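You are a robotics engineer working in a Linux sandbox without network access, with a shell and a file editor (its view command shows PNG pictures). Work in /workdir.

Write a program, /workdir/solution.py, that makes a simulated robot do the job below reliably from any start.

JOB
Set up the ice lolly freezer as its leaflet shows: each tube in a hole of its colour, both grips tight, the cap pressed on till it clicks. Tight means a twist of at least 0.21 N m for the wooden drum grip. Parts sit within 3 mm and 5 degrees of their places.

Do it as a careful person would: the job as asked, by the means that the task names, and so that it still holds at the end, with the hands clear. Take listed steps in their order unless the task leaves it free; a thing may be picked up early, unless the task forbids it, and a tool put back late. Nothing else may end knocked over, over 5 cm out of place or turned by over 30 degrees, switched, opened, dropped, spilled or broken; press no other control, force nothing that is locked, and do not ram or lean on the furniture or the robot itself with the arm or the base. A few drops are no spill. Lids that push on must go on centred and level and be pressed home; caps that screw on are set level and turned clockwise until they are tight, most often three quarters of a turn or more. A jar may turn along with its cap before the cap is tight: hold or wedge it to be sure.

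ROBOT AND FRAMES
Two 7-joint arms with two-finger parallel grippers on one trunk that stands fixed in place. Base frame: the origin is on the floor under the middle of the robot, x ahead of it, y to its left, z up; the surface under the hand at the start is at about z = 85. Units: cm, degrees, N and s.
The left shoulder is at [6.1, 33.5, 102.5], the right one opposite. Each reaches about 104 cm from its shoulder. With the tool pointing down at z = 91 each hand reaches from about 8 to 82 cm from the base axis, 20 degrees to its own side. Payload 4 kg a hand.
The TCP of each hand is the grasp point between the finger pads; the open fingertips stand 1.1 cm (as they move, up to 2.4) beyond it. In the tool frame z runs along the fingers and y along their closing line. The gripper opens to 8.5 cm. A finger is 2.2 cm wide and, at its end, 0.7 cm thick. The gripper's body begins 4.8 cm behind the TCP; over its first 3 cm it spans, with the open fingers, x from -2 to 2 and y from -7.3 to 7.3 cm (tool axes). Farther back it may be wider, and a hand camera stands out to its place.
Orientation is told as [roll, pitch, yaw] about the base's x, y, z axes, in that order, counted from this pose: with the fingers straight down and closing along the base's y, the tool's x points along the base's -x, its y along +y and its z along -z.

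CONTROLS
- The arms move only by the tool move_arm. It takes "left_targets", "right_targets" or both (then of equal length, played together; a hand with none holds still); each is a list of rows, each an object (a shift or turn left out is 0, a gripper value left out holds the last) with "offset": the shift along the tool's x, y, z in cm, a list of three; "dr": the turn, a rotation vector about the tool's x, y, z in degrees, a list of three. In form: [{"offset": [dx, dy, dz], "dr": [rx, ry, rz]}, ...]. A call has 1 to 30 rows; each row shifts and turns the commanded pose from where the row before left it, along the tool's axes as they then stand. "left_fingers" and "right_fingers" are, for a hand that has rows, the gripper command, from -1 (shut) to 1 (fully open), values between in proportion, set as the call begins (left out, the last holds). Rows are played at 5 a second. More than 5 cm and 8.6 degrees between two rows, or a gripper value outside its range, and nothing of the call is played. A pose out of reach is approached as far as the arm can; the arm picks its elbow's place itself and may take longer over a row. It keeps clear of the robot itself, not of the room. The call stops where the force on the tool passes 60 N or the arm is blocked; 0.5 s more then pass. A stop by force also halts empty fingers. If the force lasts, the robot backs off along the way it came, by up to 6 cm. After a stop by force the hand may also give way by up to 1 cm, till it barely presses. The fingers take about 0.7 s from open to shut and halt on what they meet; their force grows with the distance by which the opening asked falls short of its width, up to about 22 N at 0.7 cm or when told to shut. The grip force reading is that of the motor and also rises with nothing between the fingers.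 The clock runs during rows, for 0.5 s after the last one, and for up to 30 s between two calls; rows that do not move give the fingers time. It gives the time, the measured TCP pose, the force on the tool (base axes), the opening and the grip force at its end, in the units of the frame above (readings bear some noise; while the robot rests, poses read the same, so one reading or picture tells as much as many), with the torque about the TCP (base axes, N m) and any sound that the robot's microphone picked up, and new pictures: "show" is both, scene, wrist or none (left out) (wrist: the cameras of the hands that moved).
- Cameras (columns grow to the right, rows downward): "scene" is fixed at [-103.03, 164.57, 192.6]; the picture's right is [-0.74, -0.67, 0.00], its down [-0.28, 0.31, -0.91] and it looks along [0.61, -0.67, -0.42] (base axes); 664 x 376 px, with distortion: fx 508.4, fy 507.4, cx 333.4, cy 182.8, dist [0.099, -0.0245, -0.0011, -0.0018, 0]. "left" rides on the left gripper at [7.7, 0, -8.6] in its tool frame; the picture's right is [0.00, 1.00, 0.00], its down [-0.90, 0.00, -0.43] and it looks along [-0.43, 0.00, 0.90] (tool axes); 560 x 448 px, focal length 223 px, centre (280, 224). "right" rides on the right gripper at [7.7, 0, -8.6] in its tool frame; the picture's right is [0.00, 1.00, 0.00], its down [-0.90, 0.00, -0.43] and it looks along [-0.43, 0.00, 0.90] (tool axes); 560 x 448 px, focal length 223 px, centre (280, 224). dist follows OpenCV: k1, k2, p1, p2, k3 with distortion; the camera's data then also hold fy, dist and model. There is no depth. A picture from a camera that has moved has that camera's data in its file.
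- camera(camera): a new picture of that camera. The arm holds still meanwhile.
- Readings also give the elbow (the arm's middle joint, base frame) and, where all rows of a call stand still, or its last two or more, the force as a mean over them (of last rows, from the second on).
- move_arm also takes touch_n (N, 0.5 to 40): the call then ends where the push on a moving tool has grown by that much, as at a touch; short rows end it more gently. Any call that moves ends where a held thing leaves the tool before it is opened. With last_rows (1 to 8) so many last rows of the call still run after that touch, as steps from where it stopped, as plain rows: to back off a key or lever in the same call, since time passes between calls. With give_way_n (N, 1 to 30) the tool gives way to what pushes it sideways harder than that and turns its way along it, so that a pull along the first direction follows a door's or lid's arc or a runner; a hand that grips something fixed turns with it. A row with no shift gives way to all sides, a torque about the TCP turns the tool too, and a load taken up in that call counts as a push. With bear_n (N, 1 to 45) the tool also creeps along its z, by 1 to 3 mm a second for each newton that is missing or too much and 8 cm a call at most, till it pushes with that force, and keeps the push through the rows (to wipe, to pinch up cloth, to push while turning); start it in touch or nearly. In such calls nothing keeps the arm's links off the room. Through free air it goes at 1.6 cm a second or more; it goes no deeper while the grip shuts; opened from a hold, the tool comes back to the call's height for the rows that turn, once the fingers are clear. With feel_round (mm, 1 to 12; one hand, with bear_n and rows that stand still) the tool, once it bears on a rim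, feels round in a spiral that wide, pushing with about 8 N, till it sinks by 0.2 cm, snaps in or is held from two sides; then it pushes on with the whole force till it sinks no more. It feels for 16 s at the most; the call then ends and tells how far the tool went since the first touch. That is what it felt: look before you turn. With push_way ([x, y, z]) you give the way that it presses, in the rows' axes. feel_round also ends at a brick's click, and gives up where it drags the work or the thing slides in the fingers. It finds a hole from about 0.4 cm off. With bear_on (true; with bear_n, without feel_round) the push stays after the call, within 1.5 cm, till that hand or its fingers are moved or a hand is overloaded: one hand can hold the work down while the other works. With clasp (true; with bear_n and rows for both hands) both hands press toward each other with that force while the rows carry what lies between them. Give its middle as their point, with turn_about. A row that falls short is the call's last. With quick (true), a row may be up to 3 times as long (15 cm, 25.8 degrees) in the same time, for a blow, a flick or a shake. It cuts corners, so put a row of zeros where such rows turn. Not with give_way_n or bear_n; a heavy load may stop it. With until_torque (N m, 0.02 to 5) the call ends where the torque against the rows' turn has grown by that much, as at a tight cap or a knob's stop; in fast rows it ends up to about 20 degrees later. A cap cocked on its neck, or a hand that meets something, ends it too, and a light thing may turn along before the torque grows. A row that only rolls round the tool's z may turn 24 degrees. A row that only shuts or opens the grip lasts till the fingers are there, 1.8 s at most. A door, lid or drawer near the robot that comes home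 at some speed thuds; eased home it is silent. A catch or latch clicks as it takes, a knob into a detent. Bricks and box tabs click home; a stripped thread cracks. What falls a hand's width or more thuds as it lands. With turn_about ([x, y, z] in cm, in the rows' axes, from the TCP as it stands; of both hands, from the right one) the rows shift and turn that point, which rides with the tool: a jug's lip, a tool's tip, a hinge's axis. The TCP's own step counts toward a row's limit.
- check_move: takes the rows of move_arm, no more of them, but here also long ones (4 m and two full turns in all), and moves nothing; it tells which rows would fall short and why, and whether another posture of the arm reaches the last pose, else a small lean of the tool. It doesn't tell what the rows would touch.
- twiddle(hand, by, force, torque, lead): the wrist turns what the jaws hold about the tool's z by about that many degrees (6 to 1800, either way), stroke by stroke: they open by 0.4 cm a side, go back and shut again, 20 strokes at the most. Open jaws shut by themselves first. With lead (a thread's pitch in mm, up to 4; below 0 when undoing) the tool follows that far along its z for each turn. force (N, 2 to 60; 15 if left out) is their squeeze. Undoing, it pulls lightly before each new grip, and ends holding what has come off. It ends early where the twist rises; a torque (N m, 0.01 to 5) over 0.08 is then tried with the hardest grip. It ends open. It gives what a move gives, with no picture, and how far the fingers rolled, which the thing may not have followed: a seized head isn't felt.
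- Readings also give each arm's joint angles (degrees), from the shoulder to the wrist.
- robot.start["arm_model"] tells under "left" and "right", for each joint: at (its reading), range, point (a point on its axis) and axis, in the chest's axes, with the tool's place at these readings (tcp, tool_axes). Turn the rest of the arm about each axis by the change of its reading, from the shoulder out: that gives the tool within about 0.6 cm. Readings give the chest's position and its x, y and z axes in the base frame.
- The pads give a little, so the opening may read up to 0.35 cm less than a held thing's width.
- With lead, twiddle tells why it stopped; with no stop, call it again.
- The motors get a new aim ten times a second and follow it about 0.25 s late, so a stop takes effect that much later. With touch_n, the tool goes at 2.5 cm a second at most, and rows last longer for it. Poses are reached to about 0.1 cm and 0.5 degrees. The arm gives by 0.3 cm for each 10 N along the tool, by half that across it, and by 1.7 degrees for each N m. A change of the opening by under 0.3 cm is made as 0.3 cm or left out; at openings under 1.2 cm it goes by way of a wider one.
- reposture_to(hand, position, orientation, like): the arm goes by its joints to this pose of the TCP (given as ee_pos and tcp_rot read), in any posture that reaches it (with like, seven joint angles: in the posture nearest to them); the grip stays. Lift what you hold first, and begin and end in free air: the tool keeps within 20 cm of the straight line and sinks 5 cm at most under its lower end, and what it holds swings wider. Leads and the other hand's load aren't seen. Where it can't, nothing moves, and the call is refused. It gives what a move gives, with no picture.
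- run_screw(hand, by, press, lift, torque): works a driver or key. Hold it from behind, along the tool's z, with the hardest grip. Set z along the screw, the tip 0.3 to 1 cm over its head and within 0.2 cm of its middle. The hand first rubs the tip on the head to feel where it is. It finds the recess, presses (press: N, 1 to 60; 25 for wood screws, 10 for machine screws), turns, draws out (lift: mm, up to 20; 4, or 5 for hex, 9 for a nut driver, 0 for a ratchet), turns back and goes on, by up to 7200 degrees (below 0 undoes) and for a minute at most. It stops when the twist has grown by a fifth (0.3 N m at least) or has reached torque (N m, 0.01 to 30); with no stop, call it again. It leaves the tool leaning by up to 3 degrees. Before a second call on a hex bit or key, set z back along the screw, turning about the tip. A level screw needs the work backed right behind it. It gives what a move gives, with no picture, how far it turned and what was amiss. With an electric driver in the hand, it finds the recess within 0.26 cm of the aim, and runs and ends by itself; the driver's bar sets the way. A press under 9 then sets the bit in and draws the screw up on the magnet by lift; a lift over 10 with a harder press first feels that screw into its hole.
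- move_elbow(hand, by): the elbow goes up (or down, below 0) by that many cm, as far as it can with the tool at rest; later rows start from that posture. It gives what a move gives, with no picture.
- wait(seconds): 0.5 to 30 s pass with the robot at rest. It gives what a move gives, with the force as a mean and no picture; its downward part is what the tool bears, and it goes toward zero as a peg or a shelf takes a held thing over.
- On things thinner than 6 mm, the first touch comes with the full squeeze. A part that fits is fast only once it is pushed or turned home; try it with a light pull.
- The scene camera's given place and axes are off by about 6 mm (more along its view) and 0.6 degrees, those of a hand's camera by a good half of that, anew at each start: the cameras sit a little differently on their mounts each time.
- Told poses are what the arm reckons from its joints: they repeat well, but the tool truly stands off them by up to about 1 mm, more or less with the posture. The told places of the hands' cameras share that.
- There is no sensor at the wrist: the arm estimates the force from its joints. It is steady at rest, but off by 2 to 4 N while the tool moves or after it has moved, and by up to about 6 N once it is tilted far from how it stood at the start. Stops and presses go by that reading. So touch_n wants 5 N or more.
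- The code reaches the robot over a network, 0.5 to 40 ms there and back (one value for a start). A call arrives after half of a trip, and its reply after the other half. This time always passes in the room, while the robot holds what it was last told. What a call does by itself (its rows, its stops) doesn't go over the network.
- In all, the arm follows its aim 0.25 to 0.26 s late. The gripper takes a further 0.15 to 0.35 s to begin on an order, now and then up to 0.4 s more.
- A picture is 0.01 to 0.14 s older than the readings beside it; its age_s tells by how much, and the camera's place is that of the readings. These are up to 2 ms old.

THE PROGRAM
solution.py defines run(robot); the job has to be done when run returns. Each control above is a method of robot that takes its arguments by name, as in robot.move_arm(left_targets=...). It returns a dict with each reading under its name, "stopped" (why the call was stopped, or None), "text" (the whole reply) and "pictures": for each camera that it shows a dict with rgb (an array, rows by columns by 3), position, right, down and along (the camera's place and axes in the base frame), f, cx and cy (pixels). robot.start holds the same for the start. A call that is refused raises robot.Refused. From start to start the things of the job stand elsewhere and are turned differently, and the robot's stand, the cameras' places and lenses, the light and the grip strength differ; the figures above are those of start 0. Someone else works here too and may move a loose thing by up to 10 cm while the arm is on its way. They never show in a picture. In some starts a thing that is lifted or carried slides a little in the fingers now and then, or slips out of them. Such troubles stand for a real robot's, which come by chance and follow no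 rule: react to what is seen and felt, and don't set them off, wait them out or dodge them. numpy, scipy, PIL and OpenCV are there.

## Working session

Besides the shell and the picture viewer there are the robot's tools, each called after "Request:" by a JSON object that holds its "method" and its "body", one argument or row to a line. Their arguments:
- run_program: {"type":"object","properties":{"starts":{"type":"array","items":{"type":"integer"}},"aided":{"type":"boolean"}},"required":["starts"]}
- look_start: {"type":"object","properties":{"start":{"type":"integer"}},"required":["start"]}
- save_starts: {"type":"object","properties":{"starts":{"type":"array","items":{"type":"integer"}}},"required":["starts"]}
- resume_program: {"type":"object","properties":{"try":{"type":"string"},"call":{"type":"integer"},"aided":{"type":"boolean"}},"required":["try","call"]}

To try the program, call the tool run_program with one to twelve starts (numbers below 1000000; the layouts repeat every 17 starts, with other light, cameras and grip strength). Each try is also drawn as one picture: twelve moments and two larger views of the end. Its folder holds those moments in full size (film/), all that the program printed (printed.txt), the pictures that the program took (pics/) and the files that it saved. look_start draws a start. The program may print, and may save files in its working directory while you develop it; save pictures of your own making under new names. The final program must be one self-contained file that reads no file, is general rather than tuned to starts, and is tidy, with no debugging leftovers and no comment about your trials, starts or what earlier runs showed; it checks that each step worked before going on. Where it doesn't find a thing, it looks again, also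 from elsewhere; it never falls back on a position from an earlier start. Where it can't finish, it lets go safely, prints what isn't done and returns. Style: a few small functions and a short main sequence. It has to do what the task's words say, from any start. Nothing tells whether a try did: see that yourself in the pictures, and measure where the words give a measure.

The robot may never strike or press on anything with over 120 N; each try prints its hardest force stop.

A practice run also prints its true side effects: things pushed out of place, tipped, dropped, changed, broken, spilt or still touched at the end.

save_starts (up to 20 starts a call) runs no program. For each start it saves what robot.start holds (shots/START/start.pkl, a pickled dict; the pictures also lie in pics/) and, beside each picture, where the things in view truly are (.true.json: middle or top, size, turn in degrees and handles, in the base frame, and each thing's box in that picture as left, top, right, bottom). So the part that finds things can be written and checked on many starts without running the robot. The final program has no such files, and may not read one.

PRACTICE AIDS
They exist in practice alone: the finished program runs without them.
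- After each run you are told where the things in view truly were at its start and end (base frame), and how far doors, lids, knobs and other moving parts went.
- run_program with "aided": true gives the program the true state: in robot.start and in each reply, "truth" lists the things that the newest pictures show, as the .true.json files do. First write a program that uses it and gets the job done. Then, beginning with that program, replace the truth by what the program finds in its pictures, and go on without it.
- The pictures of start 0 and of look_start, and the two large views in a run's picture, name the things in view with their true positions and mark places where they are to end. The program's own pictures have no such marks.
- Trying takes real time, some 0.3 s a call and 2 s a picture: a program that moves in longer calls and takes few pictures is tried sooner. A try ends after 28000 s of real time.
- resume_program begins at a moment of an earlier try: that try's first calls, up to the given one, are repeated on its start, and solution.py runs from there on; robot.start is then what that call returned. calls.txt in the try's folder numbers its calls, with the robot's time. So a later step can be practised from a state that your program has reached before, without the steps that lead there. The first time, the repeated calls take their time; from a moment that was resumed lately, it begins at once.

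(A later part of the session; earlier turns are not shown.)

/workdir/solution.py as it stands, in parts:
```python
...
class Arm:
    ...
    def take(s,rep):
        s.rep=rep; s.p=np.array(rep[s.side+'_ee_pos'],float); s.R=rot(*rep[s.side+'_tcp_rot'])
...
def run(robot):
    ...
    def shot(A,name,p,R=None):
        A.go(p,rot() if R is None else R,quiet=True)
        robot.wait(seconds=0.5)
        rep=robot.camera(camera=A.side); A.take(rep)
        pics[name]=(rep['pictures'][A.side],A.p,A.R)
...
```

Request:
{"method": "run_program", "body": {
  "starts": [0]
}}

```text
start 0: the program crashed; ended at 8 s after 5 calls; force stops 0; side effects: none; picture: runs/004_start0/film.png
truly, at the start (base frame, cm): ice lolly drum middle [34.9, 18.0, 92.9], turned -90.0 degrees; tube plate middle [40.5, 46.0, 86.9], turned -90.0 degrees; red lolly tube middle [23.0, -2.5, 91.3], turned -90.0 degrees; green lolly tube middle [28.0, -2.5, 91.3], turned -90.0 degrees; orange lolly tube middle [33.0, -2.5, 91.3], turned -90.0 degrees; orange lolly tube middle [45.0, -13.3, 91.3], turned -94.0 degrees; green lolly tube middle [25.9, -23.2, 90.5], turned -41.0 degrees; red lolly tube middle [38.0, -4.2, 91.3], turned -137.0 degrees; red lolly tube middle [42.0, -20.3, 91.3], turned -124.0 degrees; green lolly tube middle [23.0, -12.5, 91.3], turned 73.0 degrees; orange lolly tube middle [33.0, -12.5, 91.3], turned -90.0 degrees; orange lolly tube middle [35.2, -27.5, 86.3], turned 179.0 degrees; green lolly tube middle [28.0, -17.5, 91.3], turned -90.0 degrees; red lolly tube middle [23.0, -17.5, 91.3], turned -90.0 degrees; salt basket middle [24.7, 55.9, 89.6], turned -176.0 degrees; yellow stick cup middle [49.2, -18.9, 91.3], turned 37.0 degrees
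truly, at the end (base frame, cm): ice lolly drum middle [34.9, 18.0, 92.9], turned -90.0 degrees; tube plate middle [40.5, 46.0, 86.9], turned -90.0 degrees; red lolly tube middle [23.0, -2.5, 91.3], turned -90.0 degrees; green lolly tube middle [28.0, -2.5, 91.3], turned -90.0 degrees; orange lolly tube middle [33.0, -2.5, 91.3], turned -90.0 degrees; orange lolly tube middle [45.0, -13.3, 91.3], turned -94.0 degrees; green lolly tube middle [25.9, -23.2, 90.5], turned -41.0 degrees; red lolly tube middle [38.0, -4.2, 91.3], turned -137.0 degrees; red lolly tube middle [42.0, -20.3, 91.3], turned -124.0 degrees; green lolly tube middle [23.0, -12.5, 91.3], turned 73.0 degrees; orange lolly tube middle [33.0, -12.5, 91.3], turned -90.0 degrees; orange lolly tube middle [35.2, -27.5, 86.3], turned 179.0 degrees; green lolly tube middle [28.0, -17.5, 91.3], turned -90.0 degrees; red lolly tube middle [23.0, -17.5, 91.3], turned -90.0 degrees; salt basket middle [24.7, 55.9, 89.6], turned -176.0 degrees; yellow stick cup middle [49.2, -18.9, 91.3], turned 37.0 degrees
right go [ 34. -30. 120.] [0.  0.1 0. ] -> [ 34.07 -29.96 120.  ] [0.  0.1 0. ] F [-1.4, 1.1, 0.7] w 8.51 q [18.6, -3.8, 11.4, 81.8, 0.8, 102.0, 173.0] None
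left go [ 48.  46. 112.] [ 0.  -0.1  0.1] -> [ 48.04  45.8  112.  ] [ 0.1 -0.1  0.1] F [-0.6, 0.5, -0.3] w 8.51 q [-53.1, 28.1, -63.3, 70.8, 25.1, 95.1, 175.1] None
Traceback (most recent call last):
  File "solution.py", line 42, in run
    shot(L,'plate_hi',[48,46,104])
    ~~~~^^^^^^^^^^^^^^^^^^^^^^^^^^
  File "solution.py", line 38, in shot
    rep=robot.camera(camera=A.side); A.take(rep)
                                     ~~~~~~^^^^^
  File "solution.py", line 10, in take
    s.rep=rep; s.p=np.array(rep[s.side+'_ee_pos'],float); s.R=rot(*rep[s.side+'_tcp_rot'])
                            ~~~^^^^^^^^^^^^^^^^^^
KeyError: 'left_ee_pos'
```

```bash
cd /workdir; python3 - <<'E'
s=open('solution.py').read()
s=s.replace("""        robot.wait(seconds=0.5)
        rep=robot.camera(camera=A.side); A.take(rep)""","""        A.take(robot.wait(seconds=0.5))
        rep=robot.camera(camera=A.side)""")
open('solution.py','w').write(s)
E
```

```text
(no output)
```

Request:
{"method": "run_program", "body": {
  "starts": [0]
}}

```text
start 0: the program ran to its end; ended at 62 s after 64 calls; force stops 0; side effects: none; picture: runs/005_start0/film.png
truly, at the start (base frame, cm): ice lolly drum middle [34.9, 18.0, 92.9], turned -90.0 degrees; tube plate middle [40.5, 46.0, 86.9], turned -90.0 degrees; red lolly tube middle [23.0, -2.5, 91.3], turned -90.0 degrees; green lolly tube middle [28.0, -2.5, 91.3], turned -90.0 degrees; orange lolly tube middle [33.0, -2.5, 91.3], turned -90.0 degrees; orange lolly tube middle [45.0, -13.3, 91.3], turned -94.0 degrees; green lolly tube middle [25.9, -23.2, 90.5], turned -41.0 degrees; red lolly tube middle [38.0, -4.2, 91.3], turned -137.0 degrees; red lolly tube middle [42.0, -20.3, 91.3], turned -124.0 degrees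; green lolly tube middle [23.0, -12.5, 91.3], turned 73.0 degrees; orange lolly tube middle [33.0, -12.5, 91.3], turned -90.0 degrees; orange lolly tube middle [35.2, -27.5, 86.3], turned 179.0 degrees; green lolly tube middle [28.0, -17.5, 91.3], turned -90.0 degrees; red lolly tube middle [23.0, -17.5, 91.3], turned -90.0 degrees; salt basket middle [24.7, 55.9, 89.6], turned -176.0 degrees; yellow stick cup middle [49.2, -18.9, 91.3], turned 37.0 degrees
truly, at the end (base frame, cm): ice lolly drum middle [34.9, 18.0, 92.9], turned -90.0 degrees; tube plate middle [40.5, 46.0, 86.9], turned -90.0 degrees; red lolly tube middle [23.0, -2.5, 91.3], turned -90.0 degrees; green lolly tube middle [28.0, -2.5, 91.3], turned -90.0 degrees; orange lolly tube middle [33.0, -2.5, 91.3], turned -90.0 degrees; orange lolly tube middle [45.0, -13.3, 91.3], turned -94.0 degrees; green lolly tube middle [25.9, -23.2, 90.5], turned -41.0 degrees; red lolly tube middle [38.0, -4.2, 91.3], turned -137.0 degrees; red lolly tube middle [42.0, -20.3, 91.3], turned -124.0 degrees; green lolly tube middle [23.0, -12.5, 91.3], turned 73.0 degrees; orange lolly tube middle [33.0, -12.5, 91.3], turned -90.0 degrees; orange lolly tube middle [35.2, -27.5, 86.3], turned 179.0 degrees; green lolly tube middle [28.0, -17.5, 91.3], turned -90.0 degrees; red lolly tube middle [23.0, -17.5, 91.3], turned -90.0 degrees; salt basket middle [24.7, 55.9, 89.6], turned -176.0 degrees; yellow stick cup middle [49.2, -18.9, 91.3], turned 37.0 degrees
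right go [ 34. -30. 120.] [0.  0.1 0. ] -> [ 34.1  -29.93 119.98] [0.  0.1 0. ] F [-1.3, 0.9, 0.7] w 8.51 q [18.6, -3.7, 11.4, 81.8, 0.8, 101.9, 173.0] None
left go [ 48.  46. 112.] [ 0.  -0.1  0.1] -> [ 48.07  45.75 112.03] [ 0.1 -0.1  0.1] F [-1.4, 0.7, -0.3] w 8.51 q [-52.9, 28.1, -63.1, 70.8, 25.0, 95.1, 175.1] None
left go [ 36.  46. 100.] [0. 0. 0.] -> [35.94 46.08 99.99] [-0.1  0.   0.1] F [-0.4, -0.1, -0.3] w 8.51 q [-84.6, 35.1, -93.9, 107.8, 35.8, 77.7, 161.0] None
left go [ 40.  46. 106.] [0. 0. 0.] -> [ 40.01  45.99 106.  ] [ 0.1  0.1 -0.1] F [-0.9, -1.9, -0.3] w 8.51 q [-75.0, 40.6, -99.1, 93.7, 40.0, 93.2, 155.8] None
left go [ 40.  46. 110.] [0. 0. 0.] -> [ 40.02  46.04 109.92] [0.  0.  0.1] F [1.0, 1.0, 0.4] w 8.51 q [-73.1, 42.7, -105.5, 87.6, 42.0, 102.2, 153.2] None
left go [ 45.  35. 120.] [0. 0. 0.] -> [ 44.98  35.   119.89] [-0.4 -0.3 -0.4] F [-0.2, -1.2, 0.7] w 8.51 q [-47.3, 32.1, -91.4, 64.0, 34.9, 112.1, 151.0] None
right go [ 34. -30. 120.] [0.1 0.4 0.1] -> [ 33.74 -30.06 119.92] [ 0.4 -0.1  0.2] F [0.2, 1.1, 0.2] w 8.51 q [3.7, -4.0, -1.5, 82.2, -0.5, 101.6, 174.9] None
```

```bash
cd /workdir; ls runs/005_start0; cat > mont.py <<'E'
import cv2,numpy as np
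def mont(ims,path,cols=3,labels=None,scale=1):
    ims=[cv2.resize(np.ascontiguousarray(i),None,fx=scale,fy=scale,interpolation=cv2.INTER_CUBIC if scale>1 else cv2.INTER_AREA) for i in ims]
    h=max(i.shape[0] for i in ims); w=max(i.shape[1] for i in ims)
    rows=(len(ims)+cols-1)//cols
    out=np.zeros((rows*h,cols*w,3),np.uint8)
    for k,i in enumerate(ims):
        if i.ndim==2: i=np.dstack([i]*3)
        out[k//cols*h:k//cols*h+i.shape[0],k%cols*w:k%cols*w+i.shape[1]]=i
        if labels: cv2.putText(out,str(labels[k]),(k%cols*w+3,k//cols*h+14),0,0.5,(255,0,255),1)
    cv2.imwrite(path,out[...,::-1])
E
python3 -c "
import pickle
from mont import *
P=pickle.load(open('runs/005_start0/geo.pkl','rb'))
n=list(P)
mont([P[k][0]['rgb'][:300,60:500] for k in n[:12]],'v/a.png',4,n[:12])
mont([P[k][0]['rgb'][:300,60:500] for k in n[12:]],'v/b.png',4,n[12:])
"
```

```text
calls.txt
film
film.png
geo.pkl
pics
printed.txt
solution.py
```

View /workdir/v/a.png

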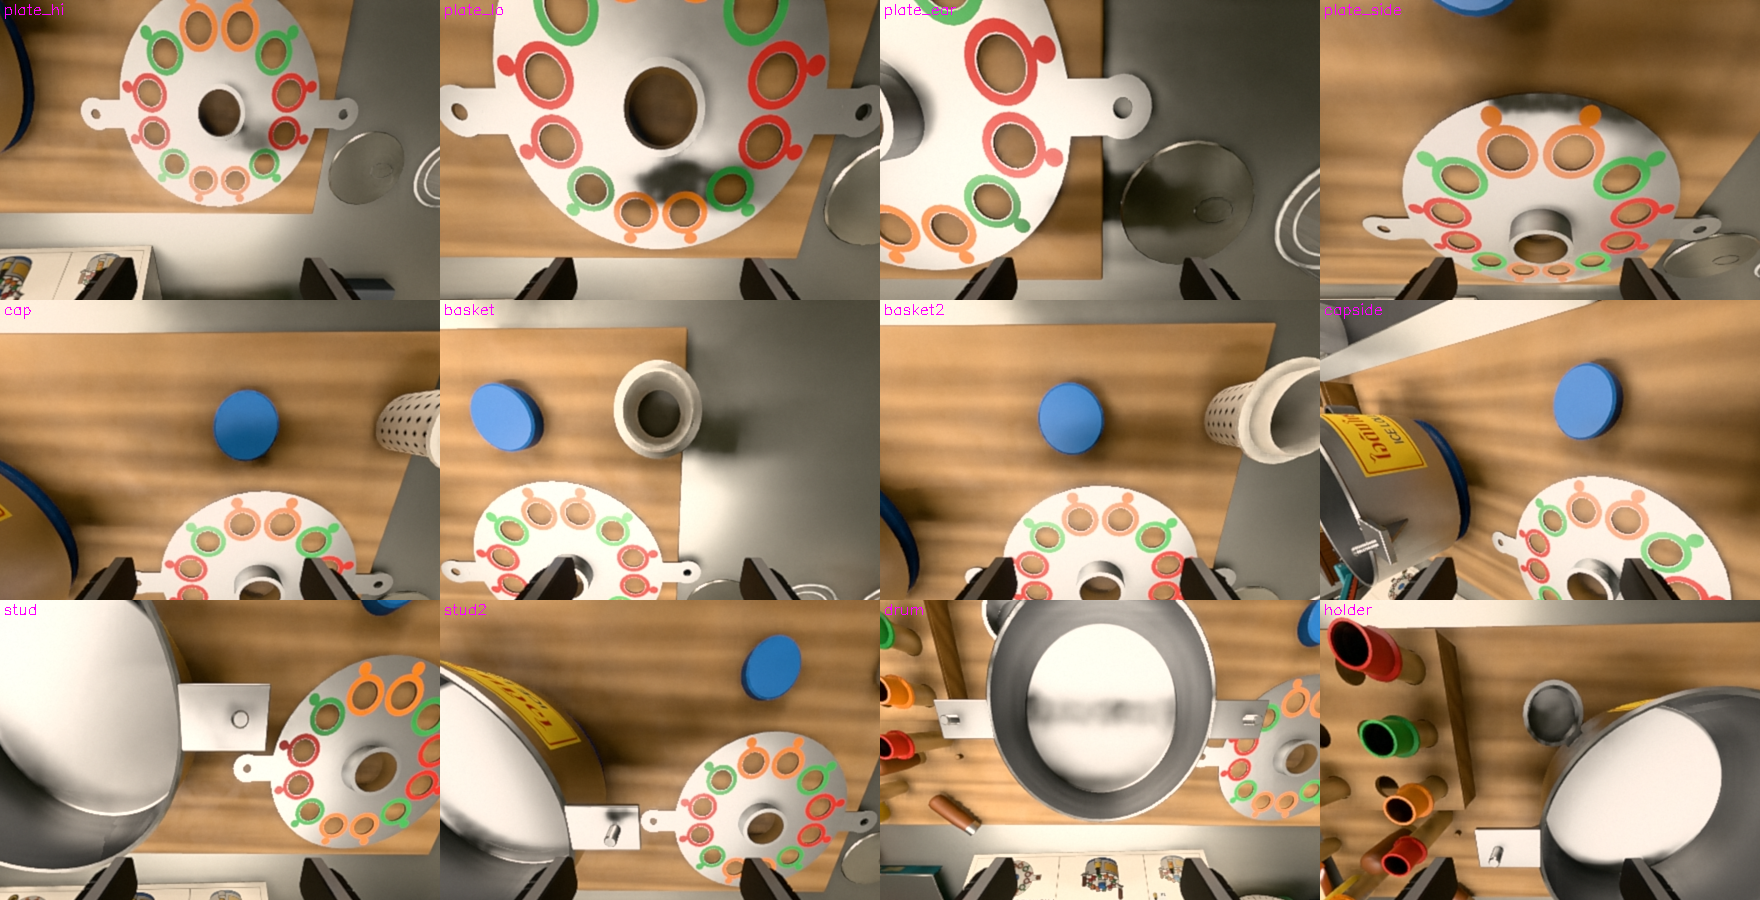

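View /workdir/v/b.png

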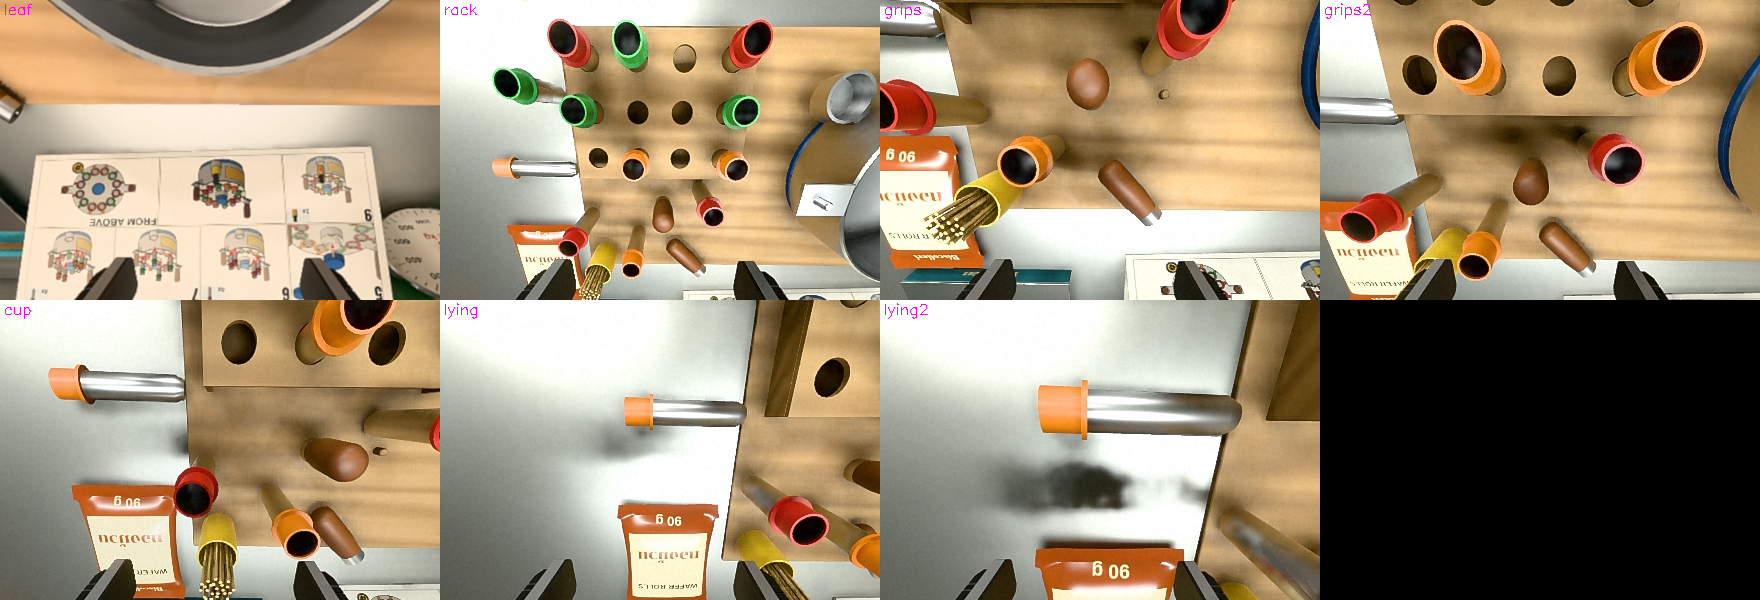

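```bash
cd /workdir; cat > geo.py <<'E'
import numpy as np, cv2, pickle
from mont import mont
def proj(pic,X):
    d=np.asarray(X,float)-pic['position']
    z=d@pic['along']
    return np.stack([pic['cx']+pic['f']*(d@pic['right'])/z,pic['cy']+pic['f']*(d@pic['down'])/z],-1)
def ray(pic,u,v):
    return pic['along']+np.multiply.outer((np.asarray(u)-pic['cx'])/pic['f'],pic['right'])+np.multiply.outer((np.asarray(v)-pic['cy'])/pic['f'],pic['down'])
def hit(pic,u,v,z):
    r=ray(pic,u,v); return pic['position']+r*((z-pic['position'][2])/r[...,2])[...,None]
def ortho(pic,c,z,half,res,grid=True):
    g=np.arange(-half,half+1e-6,res)
    X,Y=np.meshgrid(c[0]+g,c[1]+g,indexing='ij')
    uv=proj(pic,np.stack([X,Y,np.full_like(X,z)],-1)).astype(np.float32)
    im=cv2.remap(pic['rgb'],uv[...,0],uv[...,1],cv2.INTER_CUBIC)
    if grid:
        for k in range(-int(half),int(half)+1):
            i=int(round((k+half)/res))
            if i<len(g):
                im[i,::4]=(255,0,255) if k==0 else (0,0,255); im[::4,i]=(255,0,255) if k==0 else (0,0,255)
    return im
def tri(obs):
    A=np.zeros((3,3));b=np.zeros(3)
    for pic,u,v in obs:
        r=ray(pic,u,v); r/=np.linalg.norm(r); M=np.eye(3)-np.outer(r,r); A+=M; b+=M@pic['position']
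    return np.linalg.solve(A,b)
E
python3 -c "
from geo import *
P={k:v[0] for k,v in pickle.load(open('runs/005_start0/geo.pkl','rb')).items()}
print(P['plate_lo'].keys())
mont([ortho(P['plate_hi'],(40.5,46),86,15,0.04),ortho(P['drum'],(34.9,18),97.8,15,0.04)],'v/a.png',2)
mont([ortho(P['plate_ear'],(40.5,58),86,4,0.02),ortho(P['plate_lo'],(40.5,46),88.1,4,0.02),ortho(P['stud'],(34.9,31),100,4,0.02),ortho(P['basket'],(24.7,55.9),93.5,4,0.02),ortho(P['cap'],(23.7,42.5),87.5,4,0.02),ortho(P['holder'],(26,9),92,4,0.02),ortho(P['lying2'],(35.2,-30),86.4,4,0.02),ortho(P['grips'],(47.5,-7),87,4,0.02)],'v/b.png',4)
"
```

```text
dict_keys(['position', 'right', 'down', 'along', 'f', 'cx', 'cy', 'age_s', 'rgb'])
```

View /workdir/v/a.png

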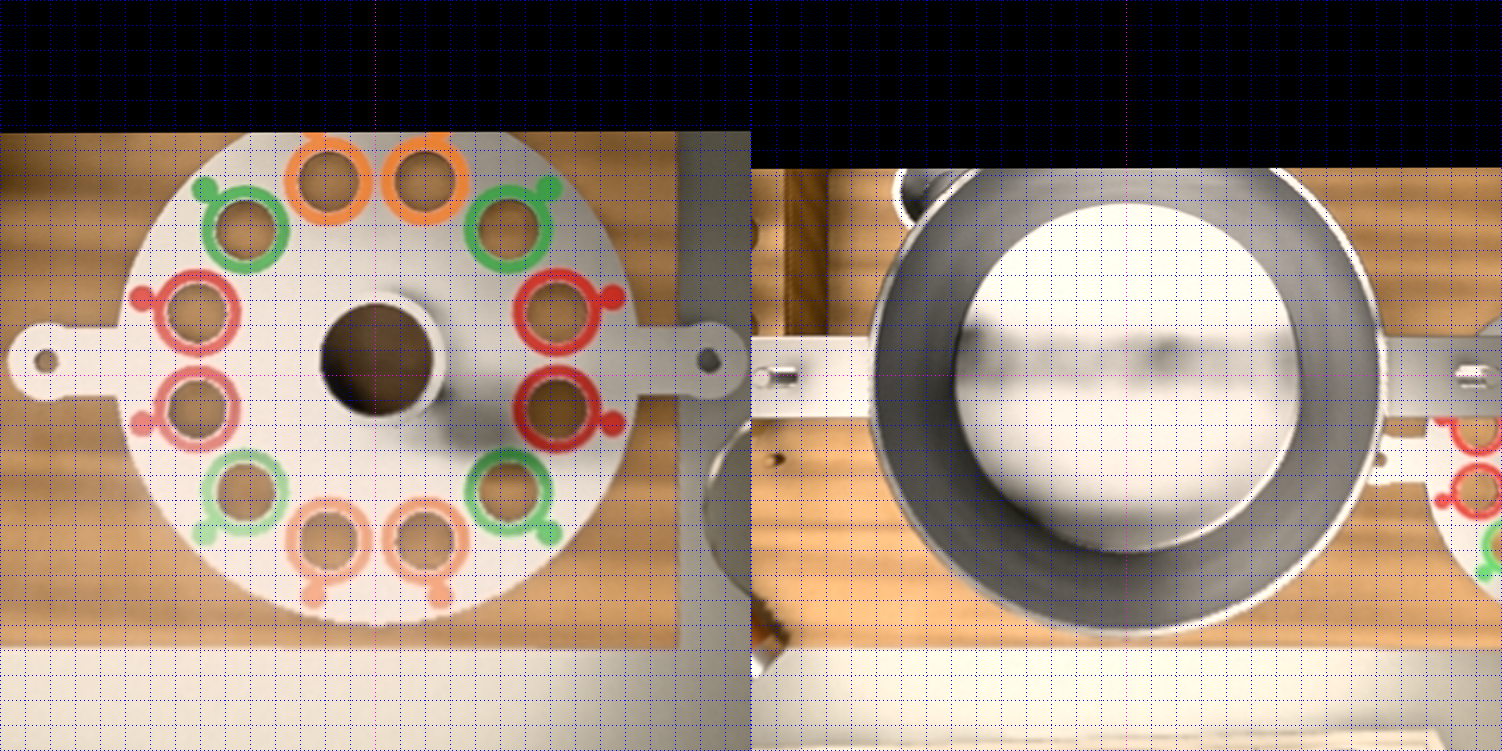

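View /workdir/v/b.png

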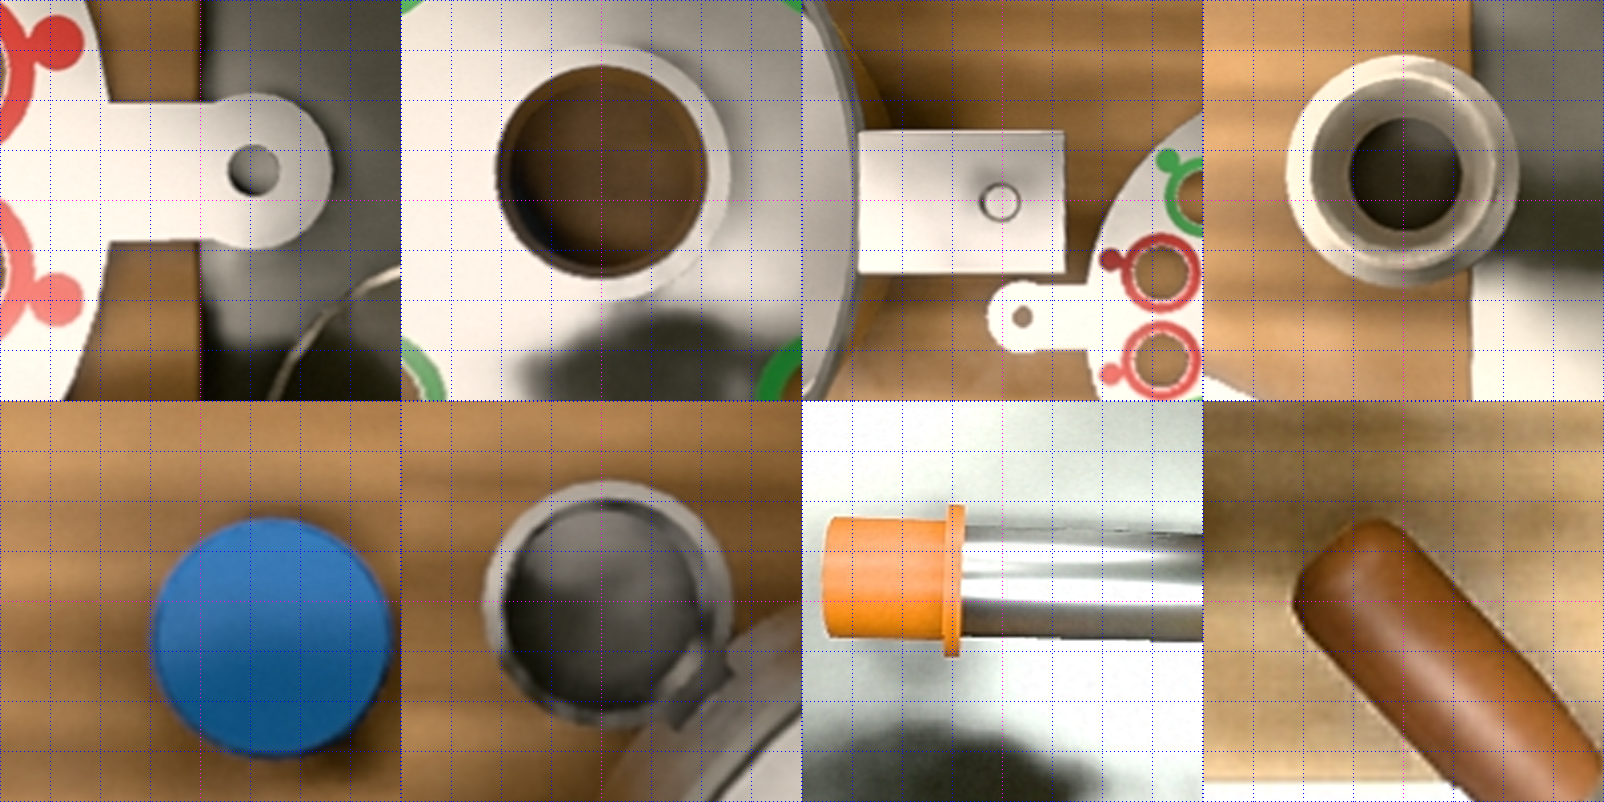

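```bash
cd /workdir; python3 -c "
import pickle,numpy as np
for i in range(17):
    s=pickle.load(open(f'shots/{i}/start.pkl','rb'))
    P=s['pictures']
    print(i,P['left']['f'],P['right']['f'],P['left']['cx'],'dist' in P['left'],s['left_ee_pos'],s['right_ee_pos'],s['left_joint angles'][6],s['right_joint angles'][6],s['chest position'],(P['left']['position']-s['left_ee_pos']).round(2),P['left']['along'])
"
cat > base.py <<'E'
import numpy as np, cv2, pickle, time
from scipy.spatial.transform import Rotation as Rot
R0=np.diag([-1.,1.,-1.])
UP=np.array([0,0,1.])
def rot(r=0,p=0,y=0): return Rot.from_euler('xyz',[r,p,y],degrees=True).as_matrix()@R0
def rpy(R): return Rot.from_matrix(R@R0).as_euler('xyz',degrees=True)
def unit(v): return v/np.linalg.norm(v,axis=-1,keepdims=True)
def frame(z,x):
    z=unit(np.array(z,float)); y=unit(np.cross(z,x)); return np.stack([np.cross(y,z),y,z],-1)
class Arm:
    def __init__(s,robot,side):
        s.r=robot; s.side=side; s.sign=1 if side=='left' else -1; s.take(robot.start)
        s.S=np.array([6.1,33.5*s.sign,102.5])
    def take(s,rep):
        s.rep=rep; s.p=np.array(rep[s.side+'_ee_pos'],float); s.R=rot(*rep[s.side+'_tcp_rot']); s.q=rep[s.side+'_joint angles']
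    def bend(s,p,z):
        v=p-31*z-s.S; D=np.linalg.norm(v); n=unit(np.cross(UP,v)); up=np.cross(v/D,n)
        c=np.clip((42.1**2+D*D-31.4**2)/(2*42.1*D),-1,1)
        f=unit(v-42.1*(c*v/D+np.sqrt(1-c*c)*up))
        return unit(np.cross(f,z)),D,np.degrees(np.arccos(f@z))
    def roll(s,p,R):
        m=s.bend(p,R[:,2])[0]
        return np.degrees(np.arctan2(np.cross(-m,R[:,1])@R[:,2],-m@R[:,1]))
    def make(s,p,z,roll):
        y=Rot.from_rotvec(z*np.radians(roll)).apply(-s.bend(p,z)[0])
        return np.stack([np.cross(y,z),y,z],-1)
    def path(s,p,R):
        r0=s.roll(s.p,s.R); r0+=360*round((s.sign*s.q[6]-r0)/360); r1=s.roll(p,R)
        for n in range(1,200):
            t=np.linspace(0,1,n+1)
            ps=s.p+np.outer(t,p-s.p); zs=unit(s.R[:,2]+np.outer(t,R[:,2]-s.R[:,2]))
            Rs=[s.make(a,b,r0+(r1-r0)*k) for a,b,k in zip(ps,zs,t)]
            rows=s.torows(ps,Rs)
            if max(np.linalg.norm(r['offset']) for r in rows)<4.5 and max(np.linalg.norm(r['dr']) for r in rows)<8.3: return rows
    def torows(s,ps,Rs):
        return [{'offset':(Rs[i].T@(ps[i+1]-ps[i])).tolist(),'dr':Rot.from_matrix(Rs[i].T@Rs[i+1]).as_rotvec(degrees=True).tolist()} for i in range(len(ps)-1)]
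    def rows(s,p,R,step=4.5,turn=8):
        rv=Rot.from_matrix(s.R.T@R).as_rotvec()
        n=int(max(1,np.ceil(np.linalg.norm(p-s.p)/step),np.ceil(np.degrees(np.linalg.norm(rv))/turn)))
        t=np.linspace(0,1,n+1)
        return s.torows(s.p+np.outer(t,p-s.p),[s.R@Rot.from_rotvec(rv*k).as_matrix() for k in t])
    def play(s,rows,fingers=None,**kw):
        if fingers is not None: kw[s.side+'_fingers']=fingers
        for i in range(0,len(rows),30):
            rep=s.r.move_arm(**{s.side+'_targets':rows[i:i+30]},**kw); s.take(rep)
            if rep['stopped']: break
        return rep
    def say(s,tag,p=None,R=None):
        rep=s.rep
        e='' if p is None else f'err {(s.p-p).round(2)} {Rot.from_matrix(s.R@R.T).as_rotvec(degrees=True).round(1)}'
        print(f"{rep['time']:.1f}",s.side,tag,s.p,e,'F',rep[s.side+'_contact_force'],'w',rep[s.side+'_gripper_width'],rep[s.side+'_finger_force'],'q',np.round(s.q).astype(int),rep['stopped'] or '',rep.get('sound',''))
    def go(s,p=None,R=None,step=4.5,turn=8,quiet=False,still=0,**kw):
        p=s.p if p is None else np.array(p,float); R=s.R if R is None else R
        rep=s.play(s.rows(p,R,step,turn)+[{}]*still,**kw)
        if not quiet: s.say('go',p,R)
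        return rep
    def fly(s,p,R,quiet=False,still=2,**kw):
        p=np.array(p,float)
        rep=s.play(s.path(p,R)+[{}]*still,**kw)
        if not quiet: s.say('fly',p,R)
        return rep
    def grip(s,w):
        s.play([{}],fingers=float(np.clip(w/4.25-1,-1,1))); s.say(f'grip {w}')
    def pic(s):
        P=s.r.camera(camera=s.side)['pictures'][s.side]; P['p']=s.p; P['R']=s.R; P['w']=s.rep[s.side+'_gripper_width']; P['q']=s.q
        return P
MOUNT=np.array([7.7,0,-8.6]); TILT=np.radians(25.5)
def view(target,dist,yaw,tilt=0):
    """tool pose, camera nadir ray (tool z through camera) aimed at target"""
    R=Rot.from_euler('z',yaw,degrees=True).as_matrix()@rot(0,tilt,0)
    d=R@unit(np.array([-0.1,0,1]))
    return np.array(target)-dist*d-R@MOUNT,R
E
cat base.py > solution.py; cat >> solution.py <<'E'
def run(robot):
    L=Arm(robot,'left'); Rr=Arm(robot,'right')
    pics={}
    Rr.fly([34,-30,118],rot(0,0,-90))
    for k,(yaw,tilt) in enumerate([(50,0),(130,0),(200,-20),(200,25),(270,0),(340,0),(290,-25),(110,-25)]):
        L.fly(*view([40,46,86],28,yaw,tilt)); pics[f'cal{k}']=L.pic()
    print(robot.check_move(left_targets=[{'offset':[0,0,-30]},{'offset':[70,0,0]}]))
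    L.go([38,30,118])
    Rr.fly([38,-8,115],rot(0,0,-180))
    L.fly([38,12,119],frame([0,-1,-0.3],[0,0,1]))
    pics['side']=L.pic()
    Rr.go(R=rot(0,0,-90),still=2)
    pics['front8']=L.pic()
    Rr.grip(5); pics['front5']=L.pic()
    Rr.grip(3); pics['front3']=L.pic()
    Rr.go(R=rot(0,0,-180),still=2)
    pics['side3']=L.pic()
    Rr.go(R=rot(0,0,-270),still=2)
    pics['back3']=L.pic()
    print(Rr.rep['text'])
    pickle.dump(pics,open('geo.pkl','wb'))
E
```

```text
0 222.9 222.9 280.0 False [44.32, 12.45, 112.14] [34.57, -14.89, 119.87] 144.7 147.8 [0.01, -0.01, 102.49] [-7.72 -0.02  8.58] [ 4.322e-01  9.000e-04 -9.017e-01]
1 222.9 222.9 280.0 False [39.81, 23.05, 114.4] [42.33, -17.84, 113.16] 137.6 149.7 [0.01, -0.01, 102.48] [-7.66  0.01  8.6 ] [ 4.315e-01  7.000e-04 -9.022e-01]
2 222.9 222.9 280.0 False [35.6, 12.37, 120.02] [37.37, -33.56, 112.92] 143.7 149.2 [-0.01, -0.0, 102.49] [-7.71  0.03  8.56] [ 0.4329 -0.0019 -0.9015]
3 222.9 222.9 280.0 False [39.55, 23.47, 111.92] [44.35, -12.11, 111.91] 161.5 143.1 [-0.01, -0.01, 102.48] [-7.66  0.05  8.6 ] [ 0.4298 -0.0032 -0.9029]
4 222.9 222.9 280.0 False [43.04, 16.13, 109.8] [41.0, -20.83, 114.44] 148.3 149.7 [0.0, -0.0, 102.47] [-7.67 -0.02  8.62] [ 0.4307 -0.0011 -0.9025]
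5 222.9 222.9 280.0 False [35.18, 13.28, 116.25] [41.83, -19.09, 109.84] 145.7 146.3 [-0.01, -0.01, 102.48] [-7.68  0.    8.61] [ 4.306e-01 -2.000e-04 -9.025e-01]
6 222.9 222.9 280.0 False [37.06, 6.21, 114.07] [36.61, -27.84, 115.18] 139.7 133.8 [0.01, -0.0, 102.47] [-7.53  0.04  8.29] [ 0.4299 -0.002  -0.9029]
7 222.9 222.9 280.0 False [34.87, 14.19, 116.59] [34.69, -14.56, 118.13] 147.2 147.4 [-0.01, -0.01, 102.48] [-7.65  0.    8.57] [ 0.4298 -0.0015 -0.9029]
8 222.9 222.9 280.0 False [45.04, 9.41, 112.26] [35.71, -28.97, 120.08] 142.5 157.3 [0.01, -0.0, 102.47] [-7.66  0.01  8.61] [ 4.305e-01  3.000e-04 -9.026e-01]
9 222.9 222.9 280.0 False [32.96, 32.06, 120.34] [36.92, -7.15, 115.08] 173.5 140.0 [0.0, -0.01, 102.47] [-7.68 -0.04  8.61] [ 0.4305  0.0017 -0.9026]
10 222.9 222.9 280.0 False [42.03, 18.76, 112.65] [39.72, -23.22, 115.69] 149.3 150.5 [0.0, 0.0, 102.48] [-7.69 -0.02  8.61] [ 0.432   0.0016 -0.9018]
11 222.9 222.9 280.0 False [31.61, 20.28, 121.54] [34.88, -14.15, 117.16] 144.0 146.8 [0.01, -0.0, 102.47] [-7.66  0.    8.63] [ 4.279e-01 -1.000e-04 -9.039e-01]
12 222.9 222.9 280.0 False [35.83, 28.83, 119.84] [35.87, -11.31, 116.55] 148.7 144.3 [0.0, 0.0, 102.47] [-7.67 -0.07  8.61] [ 0.4285  0.0065 -0.9035]
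13 222.9 222.9 280.0 False [36.49, 9.02, 118.8] [37.94, -26.06, 113.44] 140.8 132.6 [0.01, -0.0, 102.48] [-7.67  0.    8.64] [ 4.285e-01 -5.000e-04 -9.035e-01]
14 222.9 222.9 280.0 False [43.28, 15.49, 114.1] [42.54, -17.51, 115.53] 148.2 149.5 [0.0, -0.02, 102.5] [-7.67  0.    8.62] [ 0.429   0.0014 -0.9033]
15 222.9 222.9 280.0 False [39.45, 23.71, 116.0] [36.66, -8.4, 115.37] 162.0 140.5 [0.01, 0.0, 102.48] [-7.72 -0.03  8.63] [ 0.4293  0.0019 -0.9032]
16 222.9 222.9 280.0 False [35.63, 29.1, 116.63] [37.49, -2.8, 109.79] 148.9 136.5 [0.0, 0.02, 102.48] [-7.7  -0.01  8.59] [ 4.308e-01 -8.000e-04 -9.024e-01]
```

Request:
{"method": "run_program", "body": {
  "starts": [0]
}}

```text
start 0: the program ran to its end; ended at 50 s after 32 calls; force stops 0; side effects: none; picture: runs/006_start0/film.png
truly, at the start (base frame, cm): ice lolly drum middle [34.9, 18.0, 92.9], turned -90.0 degrees; tube plate middle [40.5, 46.0, 86.9], turned -90.0 degrees; red lolly tube middle [23.0, -2.5, 91.3], turned -90.0 degrees; green lolly tube middle [28.0, -2.5, 91.3], turned -90.0 degrees; orange lolly tube middle [33.0, -2.5, 91.3], turned -90.0 degrees; orange lolly tube middle [45.0, -13.3, 91.3], turned -94.0 degrees; green lolly tube middle [25.9, -23.2, 90.5], turned -41.0 degrees; red lolly tube middle [38.0, -4.2, 91.3], turned -137.0 degrees; red lolly tube middle [42.0, -20.3, 91.3], turned -124.0 degrees; green lolly tube middle [23.0, -12.5, 91.3], turned 73.0 degrees; orange lolly tube middle [33.0, -12.5, 91.3], turned -90.0 degrees; orange lolly tube middle [35.2, -27.5, 86.3], turned 179.0 degrees; green lolly tube middle [28.0, -17.5, 91.3], turned -90.0 degrees; red lolly tube middle [23.0, -17.5, 91.3], turned -90.0 degrees; salt basket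 middle [24.7, 55.9, 89.6], turned -176.0 degrees; yellow stick cup middle [49.2, -18.9, 91.3], turned 37.0 degrees
truly, at the end (base frame, cm): ice lolly drum middle [34.9, 18.0, 92.9], turned -90.0 degrees; tube plate middle [40.5, 46.0, 86.9], turned -90.0 degrees; red lolly tube middle [23.0, -2.5, 91.3], turned -90.0 degrees; green lolly tube middle [28.0, -2.5, 91.3], turned -90.0 degrees; orange lolly tube middle [33.0, -2.5, 91.3], turned -90.0 degrees; orange lolly tube middle [45.0, -13.3, 91.3], turned -94.0 degrees; green lolly tube middle [25.9, -23.2, 90.5], turned -41.0 degrees; red lolly tube middle [38.0, -4.2, 91.3], turned -137.0 degrees; red lolly tube middle [42.0, -20.3, 91.3], turned -124.0 degrees; green lolly tube middle [23.0, -12.5, 91.3], turned 73.0 degrees; orange lolly tube middle [33.0, -12.5, 91.3], turned -90.0 degrees; orange lolly tube middle [35.2, -27.5, 86.3], turned 179.0 degrees; green lolly tube middle [28.0, -17.5, 91.3], turned -90.0 degrees; red lolly tube middle [23.0, -17.5, 91.3], turned -90.0 degrees; salt basket middle [24.7, 55.9, 89.6], turned -176.0 degrees; yellow stick cup middle [49.2, -18.9, 91.3], turned 37.0 degrees
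-0.1  0.2] F [0.5, -1.7, 1.8] w 8.51 0.0 q [-39  14   9  94 -24  85 -58]  
28.1 left fly [ 41.27  42.55 105.6 ] err [0.01 0.01 0.07] [-0.1  0.2 -0. ] F [-0.6, 0.3, -0.5] w 8.51 0.1 q [-15  15 -24  94  28  86  56]  
{'stopped': None, 'text': 'left hand would fall short: row 1, 2 (row 1: joint 6 at its end (1 is at the shoulder); short by 9.6 cm and 0.0 degrees; no clear posture reaches the last pose from here)', 'left hand would fall short': 'row 1, 2 (row 1: joint 6 at its end (1 is at the shoulder); short by 9.6 cm and 0.0 degrees; no clear posture reaches the last pose from here)', 'pictures': {}}
29.4 left go [ 37.93  30.01 117.9 ] err [-0.07  0.01 -0.1 ] [-0.  -0.2 -0.1] F [0.2, 0.4, 0.1] w 8.51 0.1 q [  1  13 -29  74  24 113  45]  
32.9 right fly [ 38.03  -8.07 114.91] err [ 0.03 -0.07 -0.09] [-0.1  0.1 -0.2] F [-0.2, -1.4, 1.0] w 8.51 0.1 q [ 36  13  -2  73   0  94 -38]  
37.0 left fly [ 38.03  12.02 119.03] err [0.03 0.02 0.03] [-0.1  0.  -0.2] F [0.6, 0.4, 0.1] w 8.51 0.0 q [-36  10 -24 112 -66  90 122]  
40.4 right go [ 38.    -8.03 114.93] err [-0.03  0.04  0.02] [ 0.  -0.2  0.2] F [1.1, 0.0, -1.9] w 8.51 0.0 q [ 27  13 -15  73   4  94  49]  
41.9 right grip 5 [ 38.    -8.03 114.93]  F [1.1, 0.1, -1.9] w 5.02 0.1 q [ 27  13 -15  73   4  94  49]  
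43.0 right grip 3 [ 38.    -8.03 114.93]  F [1.1, 0.1, -1.9] w 3.0 0.0 q [ 27  13 -15  73   4  94  49]  
46.4 right go [ 38.02  -8.02 114.92] err [ 0.02  0.01 -0.01] [-0.1  0.1 -0.2] F [-0.1, 1.1, 1.4] w 3.0 0.1 q [ 36  13  -3  73   1  94 -39]  
49.7 right go [ 38.02  -8.04 114.93] err [ 0.   -0.02  0.01] [ 0.1 -0.2 -0.1] F [0.3, -0.3, -0.5] w 3.0 0.1 q [  46   12   11   74   -2   94 -125]  
time: 49.7
left_ee_pos: [38.02, 12.03, 119.02]
left_tcp_rot: [0.2, 73.4, 90.1]
left_contact_force: [0.4, 0.6, 0.1]
left_mean force: [0.5, 0.49, 0.02]
left_torque: [0.01, 0.12, -0.16]
left_gripper_width: 8.51
left_finger_force: 0.0
left_joint angles: [-36.1, 10.1, -24.0, 111.8, -65.8, 89.8, 122.3]
left_elbow: [11.4, 37.7, 143.98]
right_ee_pos: [38.02, -8.04, 114.93]
right_tcp_rot: [-0.2, -0.1, 89.9]
right_contact_force: [0.3, -0.3, -0.5]
right_mean force: [0.36, -0.32, -0.37]
right_torque: [0.18, 0.12, -0.05]
right_gripper_width: 3.0
right_finger_force: 0.1
right_joint angles: [46.2, 12.4, 11.3, 73.5, -2.4, 94.1, -125.4]
right_elbow: [12.7, -26.8, 143.5]
right joints allow a turn about the tool's z of: [50.0, -310.0]
chest position: [0.01, -0.01, 102.49]
chest axes: [[1.0, 0.0, 0.0], [0.0, 1.0, 0.0], [0.0, 0.0, 1.0]]
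```

```bash
cd /workdir; head -9 runs/006_start0/printed.txt; cat >> geo.py <<'E'
def plane(pic,o,ea,eb,ra,rb,res,grid=1):
    a=np.arange(ra[0],ra[1]+1e-6,res); b=np.arange(rb[0],rb[1]+1e-6,res)
    A,B=np.meshgrid(a,b,indexing='ij')
    uv=proj(pic,np.asarray(o)+A[...,None]*ea+B[...,None]*eb).astype(np.float32)
    im=cv2.remap(pic['rgb'],uv[...,0],uv[...,1],cv2.INTER_CUBIC)
    if grid:
        for k in range(int(np.ceil(ra[0])),int(ra[1])+1):
            if k%grid==0:
                i=min(int(round((k-ra[0])/res)),len(a)-1); im[i,::4]=(255,0,255) if k%5==0 else (0,120,255)
        for k in range(int(np.ceil(rb[0])),int(rb[1])+1):
            if k%grid==0:
                i=min(int(round((k-rb[0])/res)),len(b)-1); im[::4,i]=(255,0,255) if k%5==0 else (0,120,255)
    return im
E
python3 -c "
from geo import *
P=pickle.load(open('runs/006_start0/geo.pkl','rb'))
ims=[]
for k in ['side','front8','front3','side3']:
    p=dict(P[k]); p['rgb']=(255*(p['rgb']/255.)**0.55).astype(np.uint8)
    ims.append(plane(p,[38,-8.03,114.93],np.array([0,0,-1.]),np.array([1.,0,0]),(-20,4),(-10,12) if 'side' in k else (-9,9),0.05))
mont(ims,'v/a.png',4)
"
```

```text
3.4 right fly [ 33.99 -29.99 117.98] err [-0.01  0.01 -0.02] [ 0.1 -0.1  0.1] F [-0.2, 1.1, -1.0] w 8.51 0.1 q [17 -4 10 86  1 98 83]  
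6.1 left fly [ 43.16  49.82 105.28] err [0.   0.06 0.02] [ 0.1 -0.1  0.1] F [1.4, 0.3, -1.1] w 8.51 0.1 q [-27  14  -3  89   1  77 154]  
9.0 left fly [ 36.86  49.68 105.3 ] err [ 0.02 -0.08  0.04] [-0.1 -0.1 -0.3] F [0.7, -0.5, 2.2] w 8.51 0.1 q [-22   6   7  99  -1  75  80]  
11.9 left fly [ 41.84  46.75 105.75] err [-0.01  0.08 -0.03] [-0.1  0.3  0. ] F [-0.6, 0.1, 1.1] w 8.51 0.0 q [-11  26  16  75  -5 100   7]  
14.1 left fly [ 28.2   41.55 101.35] err [ 0.03 -0.14 -0.03] [0.1 0.  0.3] F [-0.1, -1.1, 1.9] w 8.51 0.1 q [ -8 -27   7 137   8  46  -9]  
17.0 left fly [ 40.02  41.08 105.27] err [ 0.02 -0.01  0.01] [ 0.1 -0.1 -0.3] F [-0.9, -0.7, 0.5] w 8.51 0.1 q [-15   6  -2  99   0  75 -76]  
19.8 left fly [ 44.58  44.32 105.32] err [-0.04  0.    0.06] [-0.  -0.1 -0. ] F [-2.9, -2.5, 2.1] w 8.51 0.1 q [ -10   13    8   90   -2   77 -141]  
22.3 left fly [ 38.73  49.49 105.5 ] err [-0.01  0.03 -0.03] [-0.1 -0.1  0.2] F [0.5, -1.7, 1.8] w 8.51 0.0 q [-39  14   9  94 -24  85 -58]  
28.1 left fly [ 41.27  42.55 105.6 ] err [0.01 0.01 0.07] [-0.1  0.2 -0. ] F [-0.6, 0.3, -0.5] w 8.51 0.1 q [-15  15 -24  94  28  86  56]  
```

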